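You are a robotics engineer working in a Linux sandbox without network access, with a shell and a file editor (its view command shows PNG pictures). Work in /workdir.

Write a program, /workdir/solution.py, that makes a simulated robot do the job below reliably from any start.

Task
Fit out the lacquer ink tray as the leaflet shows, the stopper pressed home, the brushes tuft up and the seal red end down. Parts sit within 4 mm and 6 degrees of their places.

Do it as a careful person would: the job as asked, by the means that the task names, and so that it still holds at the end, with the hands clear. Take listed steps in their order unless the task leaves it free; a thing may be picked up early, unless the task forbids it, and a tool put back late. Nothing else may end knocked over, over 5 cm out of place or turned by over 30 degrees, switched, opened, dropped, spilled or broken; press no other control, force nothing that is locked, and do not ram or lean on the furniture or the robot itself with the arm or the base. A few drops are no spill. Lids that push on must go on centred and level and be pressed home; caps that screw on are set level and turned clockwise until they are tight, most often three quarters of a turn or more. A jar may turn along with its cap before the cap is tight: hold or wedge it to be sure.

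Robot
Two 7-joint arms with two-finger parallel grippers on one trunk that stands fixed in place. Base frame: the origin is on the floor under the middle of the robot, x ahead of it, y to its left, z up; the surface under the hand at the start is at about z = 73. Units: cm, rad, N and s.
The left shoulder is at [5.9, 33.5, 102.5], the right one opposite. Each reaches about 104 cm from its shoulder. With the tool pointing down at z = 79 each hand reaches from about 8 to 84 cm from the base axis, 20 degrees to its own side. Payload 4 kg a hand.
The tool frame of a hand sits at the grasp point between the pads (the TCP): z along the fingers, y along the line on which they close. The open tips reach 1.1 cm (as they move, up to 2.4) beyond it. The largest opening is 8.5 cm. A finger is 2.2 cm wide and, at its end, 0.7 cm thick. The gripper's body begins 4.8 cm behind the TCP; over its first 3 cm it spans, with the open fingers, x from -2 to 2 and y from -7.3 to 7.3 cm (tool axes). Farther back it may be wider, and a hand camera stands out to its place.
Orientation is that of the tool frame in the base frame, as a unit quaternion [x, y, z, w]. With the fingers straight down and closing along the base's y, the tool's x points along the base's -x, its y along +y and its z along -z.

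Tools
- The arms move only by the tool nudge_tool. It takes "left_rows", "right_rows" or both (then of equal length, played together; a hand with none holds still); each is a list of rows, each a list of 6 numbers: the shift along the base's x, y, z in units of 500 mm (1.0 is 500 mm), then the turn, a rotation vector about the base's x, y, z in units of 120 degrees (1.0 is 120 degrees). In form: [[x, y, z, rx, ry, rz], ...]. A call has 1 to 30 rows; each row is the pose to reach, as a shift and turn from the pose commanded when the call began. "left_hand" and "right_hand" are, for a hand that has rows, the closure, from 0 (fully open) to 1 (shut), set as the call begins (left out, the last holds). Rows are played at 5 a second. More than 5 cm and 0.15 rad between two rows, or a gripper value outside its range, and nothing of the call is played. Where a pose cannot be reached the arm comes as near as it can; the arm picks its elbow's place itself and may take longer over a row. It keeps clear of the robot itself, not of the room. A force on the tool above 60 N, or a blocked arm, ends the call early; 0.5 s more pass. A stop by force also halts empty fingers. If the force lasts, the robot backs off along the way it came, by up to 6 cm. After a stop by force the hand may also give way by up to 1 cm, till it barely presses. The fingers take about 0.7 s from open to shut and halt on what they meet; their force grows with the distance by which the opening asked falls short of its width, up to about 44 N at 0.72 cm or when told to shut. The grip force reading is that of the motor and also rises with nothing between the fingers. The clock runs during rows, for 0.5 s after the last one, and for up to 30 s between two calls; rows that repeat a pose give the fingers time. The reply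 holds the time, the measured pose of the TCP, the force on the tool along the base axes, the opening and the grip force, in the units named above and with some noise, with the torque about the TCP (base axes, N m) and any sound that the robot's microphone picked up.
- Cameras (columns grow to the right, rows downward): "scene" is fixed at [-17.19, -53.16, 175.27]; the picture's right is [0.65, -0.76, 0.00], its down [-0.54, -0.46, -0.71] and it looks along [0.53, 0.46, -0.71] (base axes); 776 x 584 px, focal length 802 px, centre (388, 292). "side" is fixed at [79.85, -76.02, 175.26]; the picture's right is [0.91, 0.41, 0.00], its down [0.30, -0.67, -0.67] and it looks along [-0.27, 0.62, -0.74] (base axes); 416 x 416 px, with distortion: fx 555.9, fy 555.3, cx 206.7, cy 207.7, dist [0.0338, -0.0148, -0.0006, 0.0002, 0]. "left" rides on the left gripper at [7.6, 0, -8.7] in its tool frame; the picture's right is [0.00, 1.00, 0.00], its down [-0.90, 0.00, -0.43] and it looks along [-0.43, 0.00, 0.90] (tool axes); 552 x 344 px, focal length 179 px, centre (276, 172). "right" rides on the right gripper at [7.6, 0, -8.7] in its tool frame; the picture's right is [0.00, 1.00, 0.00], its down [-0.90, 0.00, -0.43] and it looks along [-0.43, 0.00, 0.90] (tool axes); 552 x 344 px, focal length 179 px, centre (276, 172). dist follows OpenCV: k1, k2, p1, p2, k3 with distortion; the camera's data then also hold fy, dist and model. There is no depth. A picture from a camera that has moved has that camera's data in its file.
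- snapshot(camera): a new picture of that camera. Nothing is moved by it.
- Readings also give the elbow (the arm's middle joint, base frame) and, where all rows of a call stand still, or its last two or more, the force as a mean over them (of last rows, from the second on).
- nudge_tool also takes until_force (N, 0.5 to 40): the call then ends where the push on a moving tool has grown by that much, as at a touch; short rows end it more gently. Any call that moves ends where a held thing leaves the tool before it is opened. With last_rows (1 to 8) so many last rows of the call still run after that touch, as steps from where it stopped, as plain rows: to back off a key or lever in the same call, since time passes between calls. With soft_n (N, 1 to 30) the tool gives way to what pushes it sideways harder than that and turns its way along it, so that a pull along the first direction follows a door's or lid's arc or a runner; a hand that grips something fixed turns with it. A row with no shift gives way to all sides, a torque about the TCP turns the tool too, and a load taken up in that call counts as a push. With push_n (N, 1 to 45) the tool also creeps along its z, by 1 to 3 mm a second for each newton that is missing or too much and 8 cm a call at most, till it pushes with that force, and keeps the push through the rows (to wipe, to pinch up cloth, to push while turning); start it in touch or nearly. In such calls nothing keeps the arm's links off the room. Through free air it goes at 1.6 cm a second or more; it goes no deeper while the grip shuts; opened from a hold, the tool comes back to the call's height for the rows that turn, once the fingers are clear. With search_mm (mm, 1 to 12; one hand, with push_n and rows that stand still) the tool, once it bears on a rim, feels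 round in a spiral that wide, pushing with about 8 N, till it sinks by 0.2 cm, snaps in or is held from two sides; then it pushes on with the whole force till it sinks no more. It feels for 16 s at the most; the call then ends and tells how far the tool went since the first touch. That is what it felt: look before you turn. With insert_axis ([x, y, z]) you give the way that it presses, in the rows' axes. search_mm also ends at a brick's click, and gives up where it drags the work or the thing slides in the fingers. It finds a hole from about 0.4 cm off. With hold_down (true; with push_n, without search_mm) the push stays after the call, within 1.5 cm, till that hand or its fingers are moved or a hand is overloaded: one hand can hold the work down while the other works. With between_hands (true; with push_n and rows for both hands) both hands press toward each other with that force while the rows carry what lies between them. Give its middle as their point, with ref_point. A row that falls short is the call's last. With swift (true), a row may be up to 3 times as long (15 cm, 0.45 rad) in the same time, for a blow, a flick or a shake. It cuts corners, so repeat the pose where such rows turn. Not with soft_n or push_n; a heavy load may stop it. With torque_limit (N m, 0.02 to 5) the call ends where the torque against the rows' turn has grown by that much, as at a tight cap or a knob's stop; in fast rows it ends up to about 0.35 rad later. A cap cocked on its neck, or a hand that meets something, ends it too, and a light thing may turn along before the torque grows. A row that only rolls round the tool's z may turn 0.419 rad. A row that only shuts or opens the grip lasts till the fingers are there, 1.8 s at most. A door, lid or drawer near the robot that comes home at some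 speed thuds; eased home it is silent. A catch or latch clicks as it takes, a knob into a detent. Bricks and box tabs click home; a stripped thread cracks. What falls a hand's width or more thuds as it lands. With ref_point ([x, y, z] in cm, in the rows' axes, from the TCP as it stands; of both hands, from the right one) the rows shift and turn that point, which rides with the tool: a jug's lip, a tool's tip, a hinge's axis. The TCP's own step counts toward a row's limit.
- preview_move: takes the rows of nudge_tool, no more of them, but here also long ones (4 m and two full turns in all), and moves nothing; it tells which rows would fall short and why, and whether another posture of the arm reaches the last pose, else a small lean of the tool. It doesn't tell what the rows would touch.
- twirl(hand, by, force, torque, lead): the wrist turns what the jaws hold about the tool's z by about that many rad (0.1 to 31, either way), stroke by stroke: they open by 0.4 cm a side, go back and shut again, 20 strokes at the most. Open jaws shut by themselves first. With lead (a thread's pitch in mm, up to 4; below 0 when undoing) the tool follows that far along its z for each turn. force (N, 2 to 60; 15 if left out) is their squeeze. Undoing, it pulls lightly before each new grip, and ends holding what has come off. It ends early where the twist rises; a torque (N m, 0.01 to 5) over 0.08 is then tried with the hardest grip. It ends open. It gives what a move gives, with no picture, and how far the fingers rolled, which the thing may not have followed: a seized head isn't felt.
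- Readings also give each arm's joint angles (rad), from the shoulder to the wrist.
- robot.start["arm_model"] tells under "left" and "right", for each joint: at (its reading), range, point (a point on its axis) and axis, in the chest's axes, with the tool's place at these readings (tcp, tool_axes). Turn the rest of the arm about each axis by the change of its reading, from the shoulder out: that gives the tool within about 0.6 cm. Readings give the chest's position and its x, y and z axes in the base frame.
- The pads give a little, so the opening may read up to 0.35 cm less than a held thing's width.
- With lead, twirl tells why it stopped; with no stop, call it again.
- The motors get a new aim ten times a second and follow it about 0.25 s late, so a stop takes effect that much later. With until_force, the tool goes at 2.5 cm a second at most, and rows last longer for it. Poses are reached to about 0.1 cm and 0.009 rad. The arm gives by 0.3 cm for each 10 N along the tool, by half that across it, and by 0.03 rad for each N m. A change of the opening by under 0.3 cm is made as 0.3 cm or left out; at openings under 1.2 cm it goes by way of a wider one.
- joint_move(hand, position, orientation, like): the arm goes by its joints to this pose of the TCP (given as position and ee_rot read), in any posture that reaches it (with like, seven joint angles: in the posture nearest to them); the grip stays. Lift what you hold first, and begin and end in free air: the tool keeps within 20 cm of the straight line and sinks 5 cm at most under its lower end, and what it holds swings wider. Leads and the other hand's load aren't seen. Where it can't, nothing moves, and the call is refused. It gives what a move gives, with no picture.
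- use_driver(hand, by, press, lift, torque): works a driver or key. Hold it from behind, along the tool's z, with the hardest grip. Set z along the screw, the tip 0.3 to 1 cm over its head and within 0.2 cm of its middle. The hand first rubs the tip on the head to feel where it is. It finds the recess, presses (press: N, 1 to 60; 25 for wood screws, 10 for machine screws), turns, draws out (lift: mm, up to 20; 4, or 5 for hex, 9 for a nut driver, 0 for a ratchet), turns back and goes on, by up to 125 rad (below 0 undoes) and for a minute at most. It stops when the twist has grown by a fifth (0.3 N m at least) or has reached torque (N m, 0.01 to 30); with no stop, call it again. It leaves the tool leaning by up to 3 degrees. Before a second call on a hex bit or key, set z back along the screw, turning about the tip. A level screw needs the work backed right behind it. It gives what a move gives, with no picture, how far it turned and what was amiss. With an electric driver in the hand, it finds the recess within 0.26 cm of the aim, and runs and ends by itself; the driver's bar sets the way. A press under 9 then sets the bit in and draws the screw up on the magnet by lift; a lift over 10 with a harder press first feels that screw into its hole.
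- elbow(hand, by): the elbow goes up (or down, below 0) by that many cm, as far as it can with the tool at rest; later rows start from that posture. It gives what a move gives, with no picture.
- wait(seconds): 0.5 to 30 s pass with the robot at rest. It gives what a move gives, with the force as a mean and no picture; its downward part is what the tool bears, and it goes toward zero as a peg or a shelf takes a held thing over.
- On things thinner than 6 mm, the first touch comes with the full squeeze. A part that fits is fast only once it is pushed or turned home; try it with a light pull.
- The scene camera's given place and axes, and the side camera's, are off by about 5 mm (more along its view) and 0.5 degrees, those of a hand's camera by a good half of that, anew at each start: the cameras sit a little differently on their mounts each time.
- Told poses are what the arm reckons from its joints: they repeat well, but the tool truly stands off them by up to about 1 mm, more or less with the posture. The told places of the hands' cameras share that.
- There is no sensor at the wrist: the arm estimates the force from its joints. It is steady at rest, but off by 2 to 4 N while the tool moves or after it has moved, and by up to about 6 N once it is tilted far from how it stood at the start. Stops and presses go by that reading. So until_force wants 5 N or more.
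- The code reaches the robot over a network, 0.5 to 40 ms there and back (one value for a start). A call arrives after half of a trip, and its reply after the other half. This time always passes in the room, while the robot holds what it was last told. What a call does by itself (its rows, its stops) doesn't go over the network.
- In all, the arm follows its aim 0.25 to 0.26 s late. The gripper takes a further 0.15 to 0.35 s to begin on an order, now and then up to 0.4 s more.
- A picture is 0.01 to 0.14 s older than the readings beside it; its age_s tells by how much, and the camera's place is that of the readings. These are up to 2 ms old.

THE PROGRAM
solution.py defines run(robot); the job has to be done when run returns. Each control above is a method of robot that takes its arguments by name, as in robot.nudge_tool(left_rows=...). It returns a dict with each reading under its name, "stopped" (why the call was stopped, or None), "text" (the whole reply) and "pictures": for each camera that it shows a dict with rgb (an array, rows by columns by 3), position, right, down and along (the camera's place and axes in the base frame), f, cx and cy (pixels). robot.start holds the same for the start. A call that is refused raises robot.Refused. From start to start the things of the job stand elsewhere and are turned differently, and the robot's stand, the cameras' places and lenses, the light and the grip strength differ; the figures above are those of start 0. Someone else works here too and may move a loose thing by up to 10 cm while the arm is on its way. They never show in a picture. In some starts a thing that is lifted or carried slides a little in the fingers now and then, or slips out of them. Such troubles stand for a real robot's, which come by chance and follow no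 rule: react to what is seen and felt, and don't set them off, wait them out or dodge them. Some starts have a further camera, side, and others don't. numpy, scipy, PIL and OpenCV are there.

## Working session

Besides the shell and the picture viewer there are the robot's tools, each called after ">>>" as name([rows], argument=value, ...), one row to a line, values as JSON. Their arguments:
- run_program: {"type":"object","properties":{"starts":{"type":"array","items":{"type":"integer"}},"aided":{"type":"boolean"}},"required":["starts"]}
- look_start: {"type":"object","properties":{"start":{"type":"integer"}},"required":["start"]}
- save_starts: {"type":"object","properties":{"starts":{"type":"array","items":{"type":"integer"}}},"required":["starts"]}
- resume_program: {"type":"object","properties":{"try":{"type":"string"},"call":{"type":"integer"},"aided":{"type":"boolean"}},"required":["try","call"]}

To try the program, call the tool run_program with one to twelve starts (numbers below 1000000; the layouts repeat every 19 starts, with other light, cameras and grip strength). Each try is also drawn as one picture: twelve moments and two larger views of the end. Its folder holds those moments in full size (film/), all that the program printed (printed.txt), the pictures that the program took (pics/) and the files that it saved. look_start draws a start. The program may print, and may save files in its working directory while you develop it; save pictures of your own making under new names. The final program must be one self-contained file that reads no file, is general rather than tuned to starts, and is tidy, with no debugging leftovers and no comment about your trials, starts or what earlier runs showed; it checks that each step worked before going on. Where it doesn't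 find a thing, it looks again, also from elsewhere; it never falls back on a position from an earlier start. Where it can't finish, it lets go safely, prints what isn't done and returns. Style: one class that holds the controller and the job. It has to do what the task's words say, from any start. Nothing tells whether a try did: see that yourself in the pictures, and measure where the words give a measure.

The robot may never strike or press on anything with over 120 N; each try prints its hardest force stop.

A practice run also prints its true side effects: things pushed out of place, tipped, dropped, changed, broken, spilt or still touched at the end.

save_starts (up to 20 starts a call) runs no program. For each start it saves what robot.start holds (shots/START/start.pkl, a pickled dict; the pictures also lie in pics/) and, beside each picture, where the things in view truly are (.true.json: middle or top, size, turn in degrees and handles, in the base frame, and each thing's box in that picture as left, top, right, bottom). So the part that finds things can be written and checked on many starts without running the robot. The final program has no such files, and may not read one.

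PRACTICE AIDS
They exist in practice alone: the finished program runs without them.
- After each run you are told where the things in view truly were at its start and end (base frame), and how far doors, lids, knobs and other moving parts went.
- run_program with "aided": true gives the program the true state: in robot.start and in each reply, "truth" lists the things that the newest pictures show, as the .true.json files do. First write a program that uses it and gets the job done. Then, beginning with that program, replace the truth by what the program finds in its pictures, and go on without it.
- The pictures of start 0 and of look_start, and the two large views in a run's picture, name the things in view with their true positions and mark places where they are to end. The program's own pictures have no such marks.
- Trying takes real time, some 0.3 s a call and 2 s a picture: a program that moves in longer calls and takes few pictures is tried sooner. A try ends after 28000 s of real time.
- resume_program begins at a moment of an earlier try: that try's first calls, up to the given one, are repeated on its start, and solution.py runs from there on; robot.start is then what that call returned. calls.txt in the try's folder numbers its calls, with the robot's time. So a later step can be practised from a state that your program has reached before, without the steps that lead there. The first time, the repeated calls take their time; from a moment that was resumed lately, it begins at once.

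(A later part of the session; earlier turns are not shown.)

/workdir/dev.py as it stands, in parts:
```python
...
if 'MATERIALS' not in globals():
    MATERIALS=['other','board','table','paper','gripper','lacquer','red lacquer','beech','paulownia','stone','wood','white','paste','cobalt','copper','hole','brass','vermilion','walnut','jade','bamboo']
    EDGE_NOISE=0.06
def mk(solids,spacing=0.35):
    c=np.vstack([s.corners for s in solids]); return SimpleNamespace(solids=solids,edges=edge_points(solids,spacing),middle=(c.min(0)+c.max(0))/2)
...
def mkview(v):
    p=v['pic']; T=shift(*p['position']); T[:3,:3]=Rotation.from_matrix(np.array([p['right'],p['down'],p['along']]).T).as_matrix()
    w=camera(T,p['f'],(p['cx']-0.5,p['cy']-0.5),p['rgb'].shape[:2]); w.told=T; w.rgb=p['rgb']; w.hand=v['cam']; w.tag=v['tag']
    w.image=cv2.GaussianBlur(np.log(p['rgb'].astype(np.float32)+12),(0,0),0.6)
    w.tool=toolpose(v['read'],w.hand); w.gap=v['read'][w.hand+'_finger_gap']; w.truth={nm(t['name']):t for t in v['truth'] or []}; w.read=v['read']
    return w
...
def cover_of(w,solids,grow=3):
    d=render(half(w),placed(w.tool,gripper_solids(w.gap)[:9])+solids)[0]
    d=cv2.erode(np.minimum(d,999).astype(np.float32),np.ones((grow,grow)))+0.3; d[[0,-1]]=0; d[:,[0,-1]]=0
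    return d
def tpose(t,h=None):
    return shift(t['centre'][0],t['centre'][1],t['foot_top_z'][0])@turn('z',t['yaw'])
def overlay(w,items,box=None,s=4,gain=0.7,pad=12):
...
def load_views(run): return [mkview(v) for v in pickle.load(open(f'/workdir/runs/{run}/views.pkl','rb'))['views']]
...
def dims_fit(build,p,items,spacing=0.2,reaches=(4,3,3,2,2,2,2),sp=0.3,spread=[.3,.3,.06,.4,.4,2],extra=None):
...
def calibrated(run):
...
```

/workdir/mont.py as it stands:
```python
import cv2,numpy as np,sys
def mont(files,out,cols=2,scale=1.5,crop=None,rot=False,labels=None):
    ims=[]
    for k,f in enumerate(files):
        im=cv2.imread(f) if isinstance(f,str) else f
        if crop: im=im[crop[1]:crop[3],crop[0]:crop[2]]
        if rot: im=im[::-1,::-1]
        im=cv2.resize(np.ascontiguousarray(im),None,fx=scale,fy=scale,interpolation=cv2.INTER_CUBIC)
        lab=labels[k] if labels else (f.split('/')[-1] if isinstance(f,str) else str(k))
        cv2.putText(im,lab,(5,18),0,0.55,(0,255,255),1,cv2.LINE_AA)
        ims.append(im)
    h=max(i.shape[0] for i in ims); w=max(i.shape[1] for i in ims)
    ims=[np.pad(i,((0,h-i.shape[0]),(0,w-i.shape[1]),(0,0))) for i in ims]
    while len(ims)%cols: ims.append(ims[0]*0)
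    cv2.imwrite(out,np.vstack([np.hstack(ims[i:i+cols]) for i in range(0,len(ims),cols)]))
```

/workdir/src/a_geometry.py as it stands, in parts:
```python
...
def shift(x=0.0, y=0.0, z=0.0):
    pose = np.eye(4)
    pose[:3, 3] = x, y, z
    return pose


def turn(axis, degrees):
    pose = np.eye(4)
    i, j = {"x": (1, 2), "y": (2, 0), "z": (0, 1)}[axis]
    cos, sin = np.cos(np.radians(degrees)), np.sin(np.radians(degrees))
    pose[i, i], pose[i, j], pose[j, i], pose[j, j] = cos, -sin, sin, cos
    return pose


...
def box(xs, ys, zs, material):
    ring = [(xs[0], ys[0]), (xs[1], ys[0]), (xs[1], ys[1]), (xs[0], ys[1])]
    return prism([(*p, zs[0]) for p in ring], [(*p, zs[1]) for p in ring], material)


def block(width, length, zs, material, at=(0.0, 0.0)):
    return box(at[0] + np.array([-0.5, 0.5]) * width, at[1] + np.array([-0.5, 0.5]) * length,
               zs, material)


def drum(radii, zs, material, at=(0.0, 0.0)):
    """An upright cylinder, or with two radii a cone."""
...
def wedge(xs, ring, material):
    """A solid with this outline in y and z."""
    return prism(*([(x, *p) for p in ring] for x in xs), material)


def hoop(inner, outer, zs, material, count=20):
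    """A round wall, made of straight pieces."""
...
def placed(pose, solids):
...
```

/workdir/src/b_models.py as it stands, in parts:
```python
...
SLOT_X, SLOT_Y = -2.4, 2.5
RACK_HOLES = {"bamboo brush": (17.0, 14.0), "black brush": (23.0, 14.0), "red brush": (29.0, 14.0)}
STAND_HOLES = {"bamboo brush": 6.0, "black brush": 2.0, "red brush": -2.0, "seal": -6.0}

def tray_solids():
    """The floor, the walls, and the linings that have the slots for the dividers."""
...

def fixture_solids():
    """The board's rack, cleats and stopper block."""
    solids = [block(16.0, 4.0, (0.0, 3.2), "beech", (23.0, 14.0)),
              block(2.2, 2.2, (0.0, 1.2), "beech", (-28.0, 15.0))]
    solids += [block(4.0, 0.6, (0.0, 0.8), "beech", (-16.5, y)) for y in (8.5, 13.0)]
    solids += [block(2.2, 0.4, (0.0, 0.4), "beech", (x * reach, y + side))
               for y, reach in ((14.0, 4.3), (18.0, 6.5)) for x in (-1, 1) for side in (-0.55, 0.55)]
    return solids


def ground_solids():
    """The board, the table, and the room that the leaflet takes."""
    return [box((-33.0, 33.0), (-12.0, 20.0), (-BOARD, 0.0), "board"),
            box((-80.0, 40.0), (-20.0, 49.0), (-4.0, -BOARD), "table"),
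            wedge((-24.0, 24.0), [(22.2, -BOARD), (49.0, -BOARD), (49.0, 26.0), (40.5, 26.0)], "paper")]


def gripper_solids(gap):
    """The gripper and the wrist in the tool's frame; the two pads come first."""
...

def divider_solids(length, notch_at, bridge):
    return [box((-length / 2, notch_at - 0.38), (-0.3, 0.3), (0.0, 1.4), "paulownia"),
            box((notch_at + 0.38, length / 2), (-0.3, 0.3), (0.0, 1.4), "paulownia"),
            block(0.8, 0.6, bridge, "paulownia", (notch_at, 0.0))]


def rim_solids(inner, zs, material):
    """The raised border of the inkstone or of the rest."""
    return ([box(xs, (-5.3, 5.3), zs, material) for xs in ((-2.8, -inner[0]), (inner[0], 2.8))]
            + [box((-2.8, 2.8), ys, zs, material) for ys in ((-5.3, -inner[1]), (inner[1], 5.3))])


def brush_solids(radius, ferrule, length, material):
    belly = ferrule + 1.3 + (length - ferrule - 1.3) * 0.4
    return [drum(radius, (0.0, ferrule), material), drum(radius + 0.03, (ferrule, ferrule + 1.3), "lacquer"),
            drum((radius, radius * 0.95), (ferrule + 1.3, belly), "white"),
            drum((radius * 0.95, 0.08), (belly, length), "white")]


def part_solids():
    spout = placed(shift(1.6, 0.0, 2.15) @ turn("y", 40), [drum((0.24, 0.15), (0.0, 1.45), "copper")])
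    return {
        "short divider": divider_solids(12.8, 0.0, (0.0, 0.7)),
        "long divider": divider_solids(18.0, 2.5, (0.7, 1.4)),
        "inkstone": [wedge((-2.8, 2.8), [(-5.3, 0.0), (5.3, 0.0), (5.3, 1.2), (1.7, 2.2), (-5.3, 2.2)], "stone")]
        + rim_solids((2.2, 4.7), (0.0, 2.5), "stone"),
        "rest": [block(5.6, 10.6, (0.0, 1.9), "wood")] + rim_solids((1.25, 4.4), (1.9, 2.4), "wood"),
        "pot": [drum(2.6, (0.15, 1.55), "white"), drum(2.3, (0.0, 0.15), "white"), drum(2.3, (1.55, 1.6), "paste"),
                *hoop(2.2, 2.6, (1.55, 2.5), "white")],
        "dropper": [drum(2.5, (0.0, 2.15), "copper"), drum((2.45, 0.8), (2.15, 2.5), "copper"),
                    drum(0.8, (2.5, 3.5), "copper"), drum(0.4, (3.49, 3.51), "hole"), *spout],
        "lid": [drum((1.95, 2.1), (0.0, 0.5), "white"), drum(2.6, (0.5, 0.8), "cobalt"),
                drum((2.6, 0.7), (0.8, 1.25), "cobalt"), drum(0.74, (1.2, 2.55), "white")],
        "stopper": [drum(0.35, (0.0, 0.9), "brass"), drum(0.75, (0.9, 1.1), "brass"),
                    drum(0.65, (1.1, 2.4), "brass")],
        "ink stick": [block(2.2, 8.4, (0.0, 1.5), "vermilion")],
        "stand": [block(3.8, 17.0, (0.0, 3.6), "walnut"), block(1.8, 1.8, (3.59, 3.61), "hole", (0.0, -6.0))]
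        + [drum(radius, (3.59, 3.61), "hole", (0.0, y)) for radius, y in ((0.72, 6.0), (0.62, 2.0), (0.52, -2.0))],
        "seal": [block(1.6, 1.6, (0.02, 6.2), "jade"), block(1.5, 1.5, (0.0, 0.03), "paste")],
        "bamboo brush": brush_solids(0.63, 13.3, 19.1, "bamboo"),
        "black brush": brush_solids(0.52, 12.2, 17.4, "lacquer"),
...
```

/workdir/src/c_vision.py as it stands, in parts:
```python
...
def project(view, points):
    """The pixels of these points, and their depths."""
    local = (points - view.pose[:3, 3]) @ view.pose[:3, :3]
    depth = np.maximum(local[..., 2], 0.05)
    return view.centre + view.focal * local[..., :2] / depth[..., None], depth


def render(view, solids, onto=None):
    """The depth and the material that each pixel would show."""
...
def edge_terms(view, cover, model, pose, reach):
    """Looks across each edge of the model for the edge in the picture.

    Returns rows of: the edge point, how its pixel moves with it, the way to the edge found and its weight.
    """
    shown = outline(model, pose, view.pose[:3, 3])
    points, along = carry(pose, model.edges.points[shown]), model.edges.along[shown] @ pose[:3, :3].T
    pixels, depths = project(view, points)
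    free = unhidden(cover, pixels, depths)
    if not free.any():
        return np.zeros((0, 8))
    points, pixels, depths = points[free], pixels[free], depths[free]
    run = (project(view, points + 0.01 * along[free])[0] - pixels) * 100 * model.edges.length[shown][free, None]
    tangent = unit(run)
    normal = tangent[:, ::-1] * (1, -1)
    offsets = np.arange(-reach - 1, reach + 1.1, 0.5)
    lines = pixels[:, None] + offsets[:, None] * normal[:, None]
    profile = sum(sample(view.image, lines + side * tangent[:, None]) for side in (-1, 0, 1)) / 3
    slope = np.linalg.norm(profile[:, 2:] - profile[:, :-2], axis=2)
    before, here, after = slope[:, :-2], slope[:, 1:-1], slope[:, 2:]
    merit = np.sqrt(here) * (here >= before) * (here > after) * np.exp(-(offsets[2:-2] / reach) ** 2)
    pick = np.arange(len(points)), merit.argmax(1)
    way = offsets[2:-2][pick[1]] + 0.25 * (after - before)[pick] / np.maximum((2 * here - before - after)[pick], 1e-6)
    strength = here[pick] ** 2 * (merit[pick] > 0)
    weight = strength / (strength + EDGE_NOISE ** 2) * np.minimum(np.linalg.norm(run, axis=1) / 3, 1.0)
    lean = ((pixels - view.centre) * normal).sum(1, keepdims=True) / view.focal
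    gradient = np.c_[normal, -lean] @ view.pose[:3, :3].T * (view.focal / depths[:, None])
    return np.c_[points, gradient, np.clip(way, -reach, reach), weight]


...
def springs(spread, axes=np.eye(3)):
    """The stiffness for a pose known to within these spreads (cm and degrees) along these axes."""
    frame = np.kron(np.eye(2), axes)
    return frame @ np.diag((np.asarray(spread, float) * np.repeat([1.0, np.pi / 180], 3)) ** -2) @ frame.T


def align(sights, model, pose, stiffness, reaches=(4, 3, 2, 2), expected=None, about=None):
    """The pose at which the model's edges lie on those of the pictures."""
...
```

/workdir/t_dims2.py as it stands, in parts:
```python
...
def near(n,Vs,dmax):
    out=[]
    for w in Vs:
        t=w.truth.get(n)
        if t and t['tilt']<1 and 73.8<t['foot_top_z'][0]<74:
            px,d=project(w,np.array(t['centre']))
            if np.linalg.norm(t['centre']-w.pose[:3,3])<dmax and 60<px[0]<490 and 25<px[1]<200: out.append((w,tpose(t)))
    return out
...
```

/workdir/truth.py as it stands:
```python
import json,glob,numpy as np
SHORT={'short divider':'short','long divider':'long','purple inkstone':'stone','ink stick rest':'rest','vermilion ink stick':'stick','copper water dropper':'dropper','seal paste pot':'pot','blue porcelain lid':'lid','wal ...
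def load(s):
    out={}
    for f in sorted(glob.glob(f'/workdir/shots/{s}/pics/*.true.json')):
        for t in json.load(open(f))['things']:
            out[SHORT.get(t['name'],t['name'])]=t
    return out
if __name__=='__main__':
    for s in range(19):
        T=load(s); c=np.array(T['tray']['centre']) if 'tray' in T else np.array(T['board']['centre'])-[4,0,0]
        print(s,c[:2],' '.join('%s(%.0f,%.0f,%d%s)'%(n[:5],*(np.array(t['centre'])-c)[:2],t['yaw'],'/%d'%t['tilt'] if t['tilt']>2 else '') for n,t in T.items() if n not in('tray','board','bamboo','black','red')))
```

View /workdir/v/a.png

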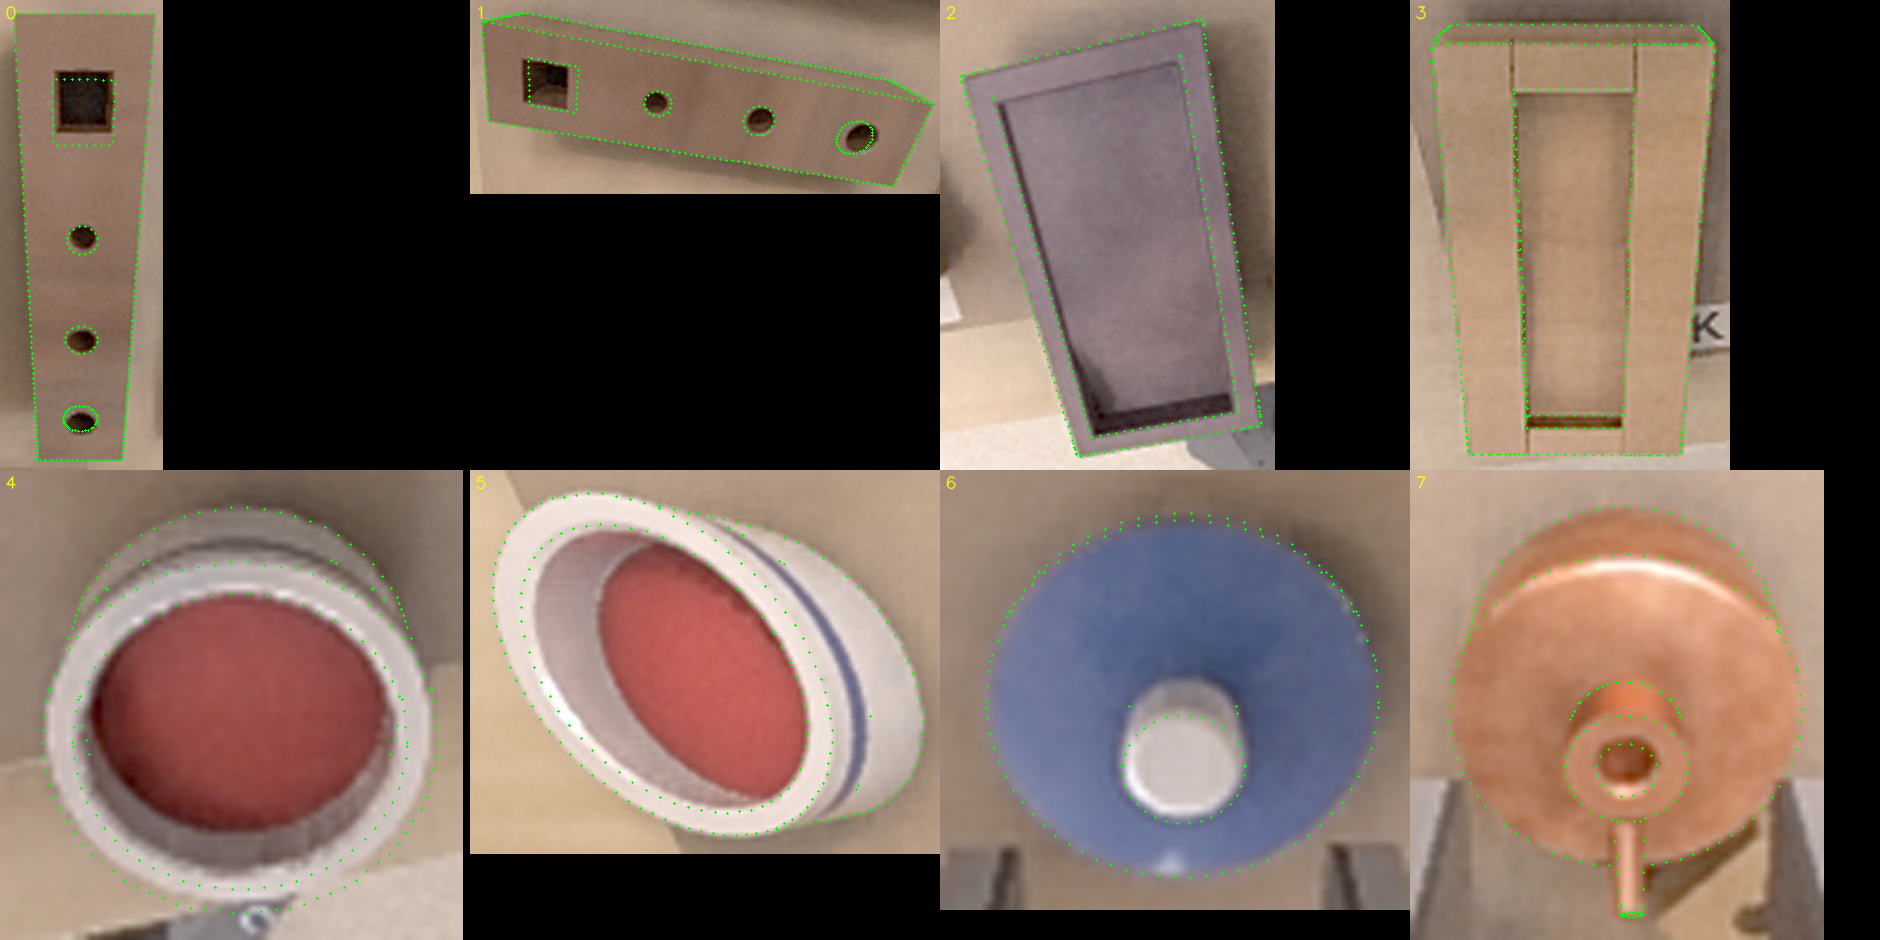

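```bash
cd /workdir && python3 - <<'EOF'
s=open('src/c_vision.py').read()
s=s.replace('''    merit = np.sqrt(here) * (here >= before) * (here > after) * np.exp(-(offsets[2:-2] / reach) ** 2)
''','''    contrast = here / (profile[:, 2:-2].mean(2) + DARK) * (here >= before) * (here > after)
    merit = np.sqrt(contrast) * np.exp(-(offsets[2:-2] / reach) ** 2)
''').replace('''    strength = here[pick] ** 2 * (merit[pick] > 0)
    weight = strength / (strength + EDGE_NOISE ** 2) *''','''    weight = contrast[pick] ** 2 / (contrast[pick] ** 2 + EDGE_NOISE ** 2) *''')
open('src/c_vision.py','w').write(s)
s=open('dev.py').read()
s=s.replace("w.image=cv2.GaussianBlur(np.log(p['rgb'].astype(np.float32)+12),(0,0),0.6)","w.image=cv2.GaussianBlur((p['rgb'].astype(np.float32)/255)**GAMMA,(0,0),0.6)").replace("    EDGE_NOISE=0.06","    EDGE_NOISE=0.06\nGAMMA=float(os.environ.get('GAMMA',1)); DARK=0.12**GAMMA")
open('dev.py','w').write(s)
EOF
cat > t_bias.py <<'EOF'
from dev import *
V5=[w for s in (0,1,2,6,8,9) for w in calibrated(f'005_start{s}')]; A=calibrated('007_start18')+V5
exec(open('t_dims2.py').read().split('\n',3)[3].split('A=V+')[0])
TR=mk(tray_solids(),0.4); I=[(w,tpose(w.truth['tray'])) for w in A if w.tag=='cal' and 'tray' in w.truth][::2]
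def build(p):
    L0,L1,M0,M1,R0,R1,N0,N1,F0,F1,sx0,sx1,sy0,sy1,fl=p; H=(fl,1.95); dn=df=dl=dm=.4
    S=[box((L0,R1),(N0,F1),(0,fl),'lacquer'),box((R0,R1),(N0,F1),H,'lacquer'),box((L0,L1-dl),(N0,F1),H,'lacquer'),box((M0+dm,M1),(N1,F0),H,'lacquer'),
       box((L0,R1),(N0,N1-dn),H,'lacquer'),box((L0,R1),(F0+df,F1),H,'lacquer')]
    for ys in ((N1-.5,N1),(F0,F0+.5)): S+=[box(xs,ys,H,'lacquer') for xs in ((L1,sx0),(sx1,R0))]
    for xs in ((L1-.5,L1),(M0,M0+.5)): S+=[box(xs,ys,H,'lacquer') for ys in ((N1-.5,sy0),(sy1,F0+.5))]
    return S
p,_,e=dims_fit(build,[-9.3,-8.5,3.7,4.5,8.5,9.3,-9.5,-8.7,8.7,9.5,-2.75,-2.05,2.15,2.85,.6],I,spacing=.33,reaches=(2,2,2),spread=[.1,.1,.05,.4,.4,.3]); print('tray',p.round(3).tolist(),round(e,3))
def stand(p): return [block(p[0],p[1],(0,3.6),'walnut'),block(p[2],p[2],(3.59,3.61),'hole',(0,p[3]))]+[drum(p[4+k],(3.59,3.61),'hole',(0,p[7+k])) for k in range(3)]
I=near('stand',A,27); p,_,e=dims_fit(stand,[3.8,17,1.7,-6.3,.6,.52,.45,6.3,2.1,-2.1],I); print('stand',len(I),p.round(3).tolist(),round(e,3))
def rest(p): return [block(p[3],p[4],(0,p[2]),'wood')]+[box(xs,(-p[4]/2,p[4]/2),(p[2],2.4),'wood') for xs in ((-p[3]/2,-p[0]),(p[0],p[3]/2))]+[box((-p[0],p[0]),ys,(p[2],2.4),'wood') for ys in ((-p[4]/2,-p[1]),(p[1],p[4]/2))]
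I=near('rest',A,36); p,_,e=dims_fit(rest,[1.25,4.4,1.9,5.6,10.6],I); print('rest',len(I),p.round(3).tolist(),round(e,3))
def div(p): return [box((-p[0]/2,p[2]-p[3]/2),(-p[1]/2,p[1]/2),(0,1.4),'wood'),box((p[2]+p[3]/2,p[0]/2),(-p[1]/2,p[1]/2),(0,1.4),'wood'),block(p[3]+.02,p[1],(.7,1.4),'wood',(p[2],0))]
I=near('long divider',A,32); p,_,e=dims_fit(div,[18,.6,2.5,.72],I); print('long',len(I),p.round(3).tolist(),round(e,3))
EOF
for g in 1 2.2; do echo gamma $g; GAMMA=$g python3 t_bias.py & done; wait
```

```text
gamma 1
gamma 2.2
tray [-9.303, -8.525, 3.689, 4.492, 8.482, 9.273, -9.476, -8.718, 8.683, 9.49, -2.772, -2.061, 2.147, 2.828, 0.654] 0.152
stand 43 [3.756, 17.028, 1.685, -6.316, 0.621, 0.517, 0.417, 6.282, 2.075, -2.126] 0.148
rest 21 [1.24, 4.346, 1.94, 5.526, 10.569] 0.146
long 28 [17.972, 0.584, 2.486, 0.732] 0.218
tray [-9.308, -8.537, 3.697, 4.508, 8.487, 9.279, -9.477, -8.715, 8.7, 9.506, -2.778, -2.054, 2.154, 2.849, 0.593] 0.189
stand 43 [3.762, 17.023, 1.707, -6.312, 0.643, 0.539, 0.443, 6.272, 2.067, -2.13] 0.131
rest 21 [1.246, 4.353, 1.912, 5.508, 10.555] 0.138
long 28 [17.959, 0.572, 2.486, 0.746] 0.223
```

```bash
cd /workdir && python3 - <<'EOF'
s=open('src/b_models.py').read()
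a=s.index('def fixture_solids'); b=s.index('def ground_solids')
s=s[:a]+'''def fixture_solids():
    """The board's rack, cleats and stopper block."""
    solids = [block(17.0, 3.0, (0.0, 3.2), "beech", (23.0, 14.0)),
              block(1.8, 1.8, (0.0, 1.2), "beech", (-27.6, 15.0))]
    solids += [block(4.0, 0.6, (0.0, 0.8), "beech", (-17.0, y)) for y in (8.5, 13.5)]
    solids += [block(2.4, 0.4, (0.0, 0.5), "beech", (x * reach, y + side))
               for y, reach in ((14.0, 4.5), (18.0, 7.1)) for x in (-1, 1) for side in (-0.55, 0.55)]
    return solids


'''+s[b:]
s=s.replace('''{"bamboo brush": 6.0, "black brush": 2.0, "red brush": -2.0, "seal": -6.0}''','''{"bamboo brush": 6.3, "black brush": 2.1, "red brush": -2.1, "seal": -6.3}''')
a=s.index('def divider_solids')
s=s[:a]+'''def divider_solids(length, notch_at, bridge):
    return [box((-length / 2, notch_at - 0.36), (-0.29, 0.29), (0.0, 1.4), "paulownia"),
            box((notch_at + 0.36, length / 2), (-0.29, 0.29), (0.0, 1.4), "paulownia"),
            block(0.74, 0.58, bridge, "paulownia", (notch_at, 0.0))]


def rim_solids(inner, zs, material):
    """The raised border of the inkstone or of the rest."""
    return ([box(xs, (-5.28, 5.28), zs, material) for xs in ((-2.77, -inner[0]), (inner[0], 2.77))]
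            + [box((-inner[0], inner[0]), ys, zs, material) for ys in ((-5.28, -inner[1]), (inner[1], 5.28))])


def brush_solids(radius, ferrule, length, material):
    belly = ferrule + 1.3 + (length - ferrule - 1.3) * 0.4
    return [drum(radius, (0.0, ferrule), material), drum(radius + 0.04, (ferrule, ferrule + 1.3), "lacquer"),
            drum(radius, (ferrule + 1.3, belly), "white"), drum((radius, 0.08), (belly, length), "white")]


def part_solids():
    basin = [(-4.7, 0.0), (4.7, 0.0), (4.7, 1.3), (1.7, 2.2), (-4.7, 2.2)]
    spout = placed(shift(1.6, 0.0, 2.15) @ turn("y", 40), [drum((0.24, 0.15), (0.0, 1.45), "copper")])
    return {
        "short divider": divider_solids(12.78, 0.0, (0.0, 0.7)),
        "long divider": divider_solids(17.98, SLOT_Y, (0.7, 1.4)),
        "inkstone": [wedge((-2.2, 2.2), basin, "stone"), *rim_solids((2.2, 4.7), (0.0, 2.48), "stone")],
        "rest": [block(5.54, 10.56, (0.0, 1.9), "wood"), *rim_solids((1.25, 4.37), (1.9, 2.38), "wood")],
        "pot": [drum(2.6, (0.1, 1.4), "white"), drum(2.3, (0.0, 0.1), "white"),
                drum(2.1, (1.3, 1.403), "paste"), *hoop(2.1, 2.6, (1.4, 2.47), "white")],
        "dropper": [drum(2.5, (0.0, 2.15), "copper"), drum((2.45, 0.8), (2.15, 2.5), "copper"),
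                    drum(0.8, (2.5, 3.5), "copper"), drum(0.4, (3.49, 3.503), "hole"), *spout],
        "lid": [drum((1.9, 2.05), (0.0, 0.5), "white"), drum(2.6, (0.5, 0.8), "cobalt"),
                drum((2.6, 0.73), (0.8, 1.28), "cobalt"), drum(0.73, (1.28, 2.5), "white")],
        "stopper": [drum(0.35, (0.0, 0.9), "brass"), drum(0.75, (0.9, 1.1), "brass"),
                    drum(0.65, (1.1, 2.35), "brass")],
        "ink stick": [block(2.18, 8.38, (0.0, 1.49), "vermilion")],
        "stand": [block(3.76, 17.0, (0.0, 3.6), "walnut"), block(1.7, 1.7, (3.59, 3.603), "hole", (0.0, -6.3))]
        + [drum(radius, (3.59, 3.603), "hole", (0.0, y)) for radius, y in ((0.63, 6.3), (0.53, 2.1), (0.43, -2.1))],
        "seal": [block(1.58, 1.58, (0.003, 6.2), "jade"), block(1.5, 1.5, (0.0, 0.03), "paste")],
        "bamboo brush": brush_solids(0.6, 13.3, 19.1, "bamboo"),
        "black brush": brush_solids(0.5, 12.2, 17.4, "lacquer"),
        "red brush": brush_solids(0.4, 11.2, 15.7, "vermilion"),
    }
'''
open('src/b_models.py','w').write(s)
EOF
cat > t_ov2.py <<'EOF'
from dev import *
m=mk(fixture_solids()+ground_solids()+tray_solids(),0.2); m2=mk(ground_solids(),0.6)
def tr(V): return tpose([w.truth['tray'] for w in V if 'tray' in w.truth][0])
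V=calibrated('007_start18'); tag=lambda V,t,k=0:[w for w in V if w.tag==t][k]
V6=load_views('006_start1')
ims=[]
for VV,w,bx in ((V6,tag(V6,'stopper_pre'),(0,40,400,260)),(V6,tag(V6,'long_pre'),(76,0,476,220))):
    T=align([(w,cover_of(w,[]))],m,tr(VV),springs([.3,.3,.2,.3,.3,.3]),(6,4,3,2)); ims.append(overlay(w,[(m,T)],box=bx,s=2.3,gain=.6))
for s,k in ((1,1),(6,10),(9,1),(4,10)):
    V=calibrated(f'005_start{s}'); w=V[k]; ims.append(overlay(w,[(m2,tr(V))],box=(0,0,552,304),s=1.666,gain=.6))
mont(ims,'v/a.png',2,1)
EOF
python3 t_ov2.py
```

```text
(no output)
```

View /workdir/v/a.png

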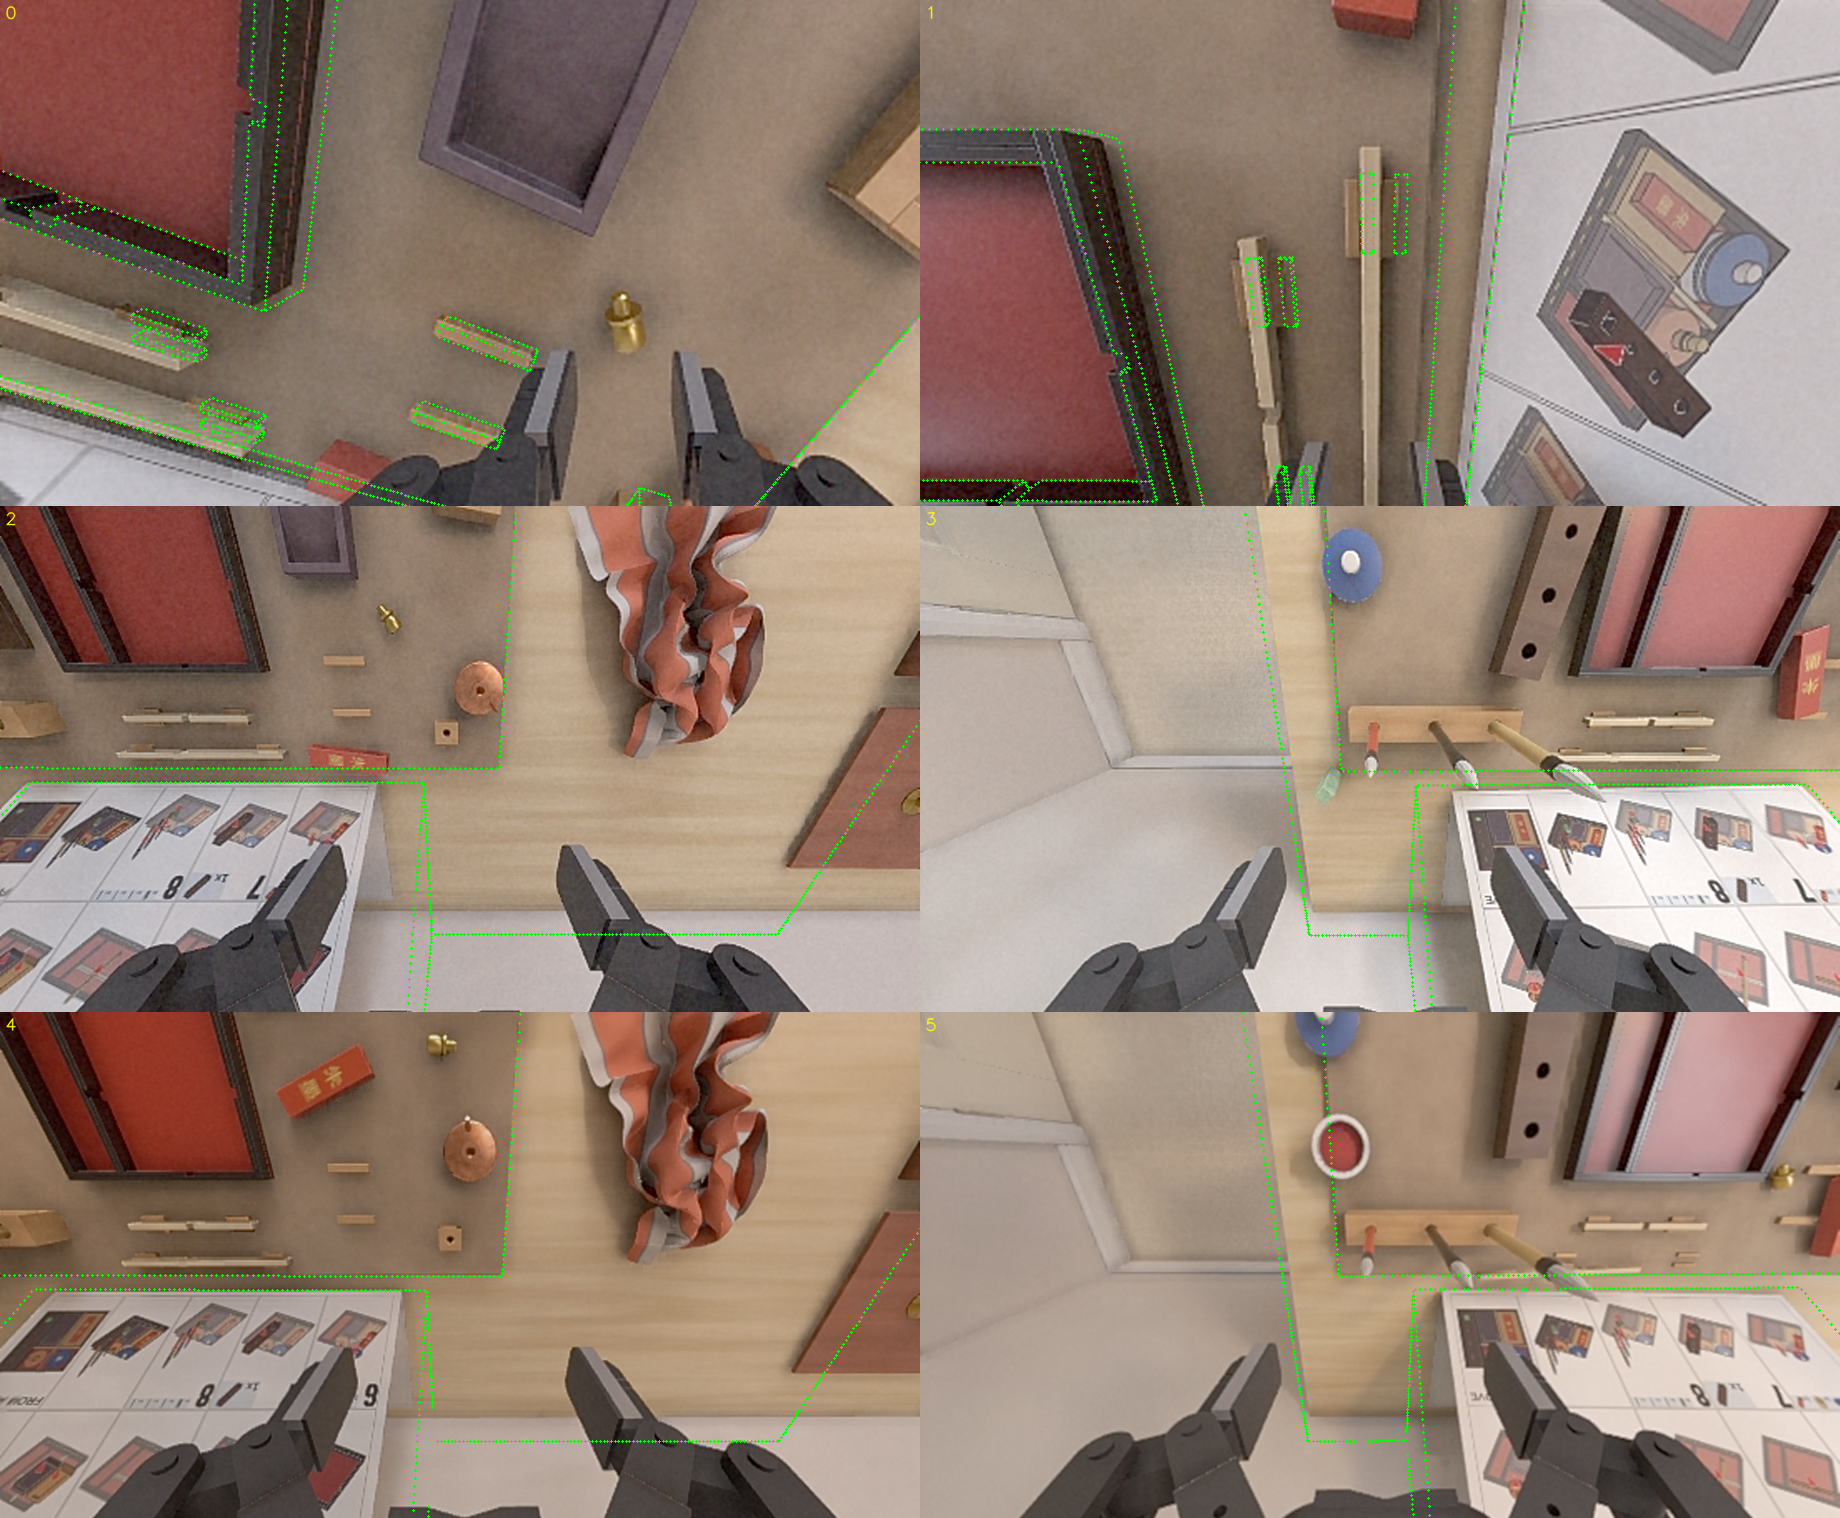

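```bash
cd /workdir && sed -i 's/box((-80.0, 40.0), (-20.0, 49.0), (-4.0, -BOARD), "table")/box((-80.0, 38.0), (-20.0, 44.0), (-4.0, -BOARD), "table")/' src/b_models.py && cat > t_col.py <<'EOF'
from dev import *
P={k:mk(v,0.3) for k,v in part_solids().items()}
S={m:[] for m in MATERIALS}
def feat(w):
    l=np.log(w.image+0.04); return np.dstack([l.mean(2),l[...,0]-l[...,1],l[...,1]-l[...,2]])
rng=np.random.default_rng(0)
for run in [f'005_start{s}' for s in range(10)]+['007_start18']:
    V=calibrated(run); allt={}
    V=[w for w in V if w.tag in('survey','cal','stone','stand')]
    for w in V: allt.update(w.truth)
    T=tpose(allt['tray'])
    for w in V:
        sol=placed(T,ground_solids()+fixture_solids()+tray_solids())+placed(w.tool,gripper_solids(w.gap)[:9]); cov=cover_of(w,[])
        for n,t in allt.items():
            if n not in P: continue
            if t['tilt']<2: p=tpose(t)
            elif n=='stopper': continue
            else: sol+=[box(*[t['centre'][k]+np.array([-1,1])*r for k,r in enumerate((max(t['size'])*.6,)*2+(2,))],'other')]; continue
            sol+=placed(p,P[n].solids)
        d,mat=render(w,sol); F=feat(w)
        ref=np.median(F[mat==1],0); F=F-ref
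        for k,m in enumerate(MATERIALS):
            mask=cv2.erode((mat==k).astype(np.uint8),np.ones((3,3)))>0
            if m=='table': mask&=np.abs(F[...,1])<0.25
            x=F[mask]
            if len(x)>3: S[m].append(x[rng.choice(len(x),min(len(x),150),replace=False)])
        t=allt['stopper']; px,dd=project(w,np.array(t['centre']))
        if 3<px[0]<548 and 3<px[1]<200 and dd<25:
            x,y=np.round(px).astype(int); S['brass'].append(F[y-2:y+3,x-2:x+3].reshape(-1,3))
        S.setdefault('ref',[]).append(ref[None])
S={m:np.vstack(v) for m,v in S.items() if v}; pickle.dump(S,open('colours.pkl','wb'))
for m,x in S.items(): print('%-12s'%m,len(x),np.median(x,0),x.std(0))
im=np.full((1000,2000,3),255,np.uint8)
cols=[tuple(int(c) for c in cv2.cvtColor(np.uint8([[[(k*67)%180,255,140+(k%3)*50]]]),cv2.COLOR_HSV2BGR)[0,0]) for k in range(30)]
for k,(m,x) in enumerate(S.items()):
    if m in('other','ref','paper','gripper','hole','red lacquer','paste'): continue
    x=x[rng.choice(len(x),min(len(x),500),replace=False)]
    for off,(i,j,ci,cj,si,sj) in ((0,(1,2,300,550,480,900)),(1000,(1,0,300,450,480,270))):
        for p in x: cv2.circle(im,(int(off+ci+p[i]*si),int(cj-p[j]*sj)),1,cols[k],-1)
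for k,(m,x) in enumerate(S.items()):
    if m in('other','ref','paper','gripper','hole','red lacquer','paste'): continue
    p=np.median(x,0)
    for off,(i,j,ci,cj,si,sj) in ((0,(1,2,300,550,480,900)),(1000,(1,0,300,450,480,270))): cv2.putText(im,m,(int(off+ci+p[i]*si),int(cj-p[j]*sj)),0,0.55,(0,0,0),2)
cv2.imwrite('v/a.png',im)
EOF
python3 t_col.py
```

```text
other        29700 [ 0.27 -0.1  -0.12] [0.51 0.14 0.1 ]
board        29700 [0.01 0.   0.  ] [0.24 0.03 0.05]
table        29700 [ 0.51 -0.05  0.02] [0.36 0.05 0.07]
paper        25500 [ 0.56 -0.14 -0.19] [0.4  0.11 0.09]
gripper      29700 [-0.65 -0.13 -0.2 ] [0.65 0.1  0.1 ]
lacquer      29550 [-0.95 -0.03 -0.18] [0.5  0.28 0.09]
red lacquer  29550 [-0.46  0.73 -0.1 ] [0.33 0.22 0.08]
beech        29076 [-0.01  0.12  0.2 ] [0.25 0.04 0.06]
paulownia    26665 [ 0.25 -0.05  0.02] [0.29 0.04 0.05]
stone        25436 [-0.42 -0.   -0.28] [0.47 0.05 0.06]
wood         17073 [0.1  0.11 0.17] [0.52 0.05 0.07]
white        18183 [ 0.36 -0.14 -0.19] [0.34 0.06 0.07]
paste        8464 [-0.59  0.86 -0.15] [0.19 0.11 0.04]
cobalt       14349 [-0.22 -0.36 -0.64] [0.16 0.08 0.09]
copper       17038 [-0.11  0.35  0.19] [0.43 0.14 0.13]
hole         20179 [-1.65  0.21 -0.02] [0.37 0.14 0.15]
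brass        925 [-0.24  0.09  0.56] [0.42 0.1  0.26]
vermilion    16558 [-0.3   0.69 -0.  ] [0.38 0.22 0.13]
walnut       26874 [-0.61  0.14  0.05] [0.31 0.06 0.08]
jade         14523 [ 0.07 -0.35  0.05] [0.25 0.06 0.05]
bamboo       12625 [0.05 0.06 0.28] [0.21 0.03 0.05]
ref          198 [-1.01  0.25  0.25] [0.16 0.03 0.05]
```

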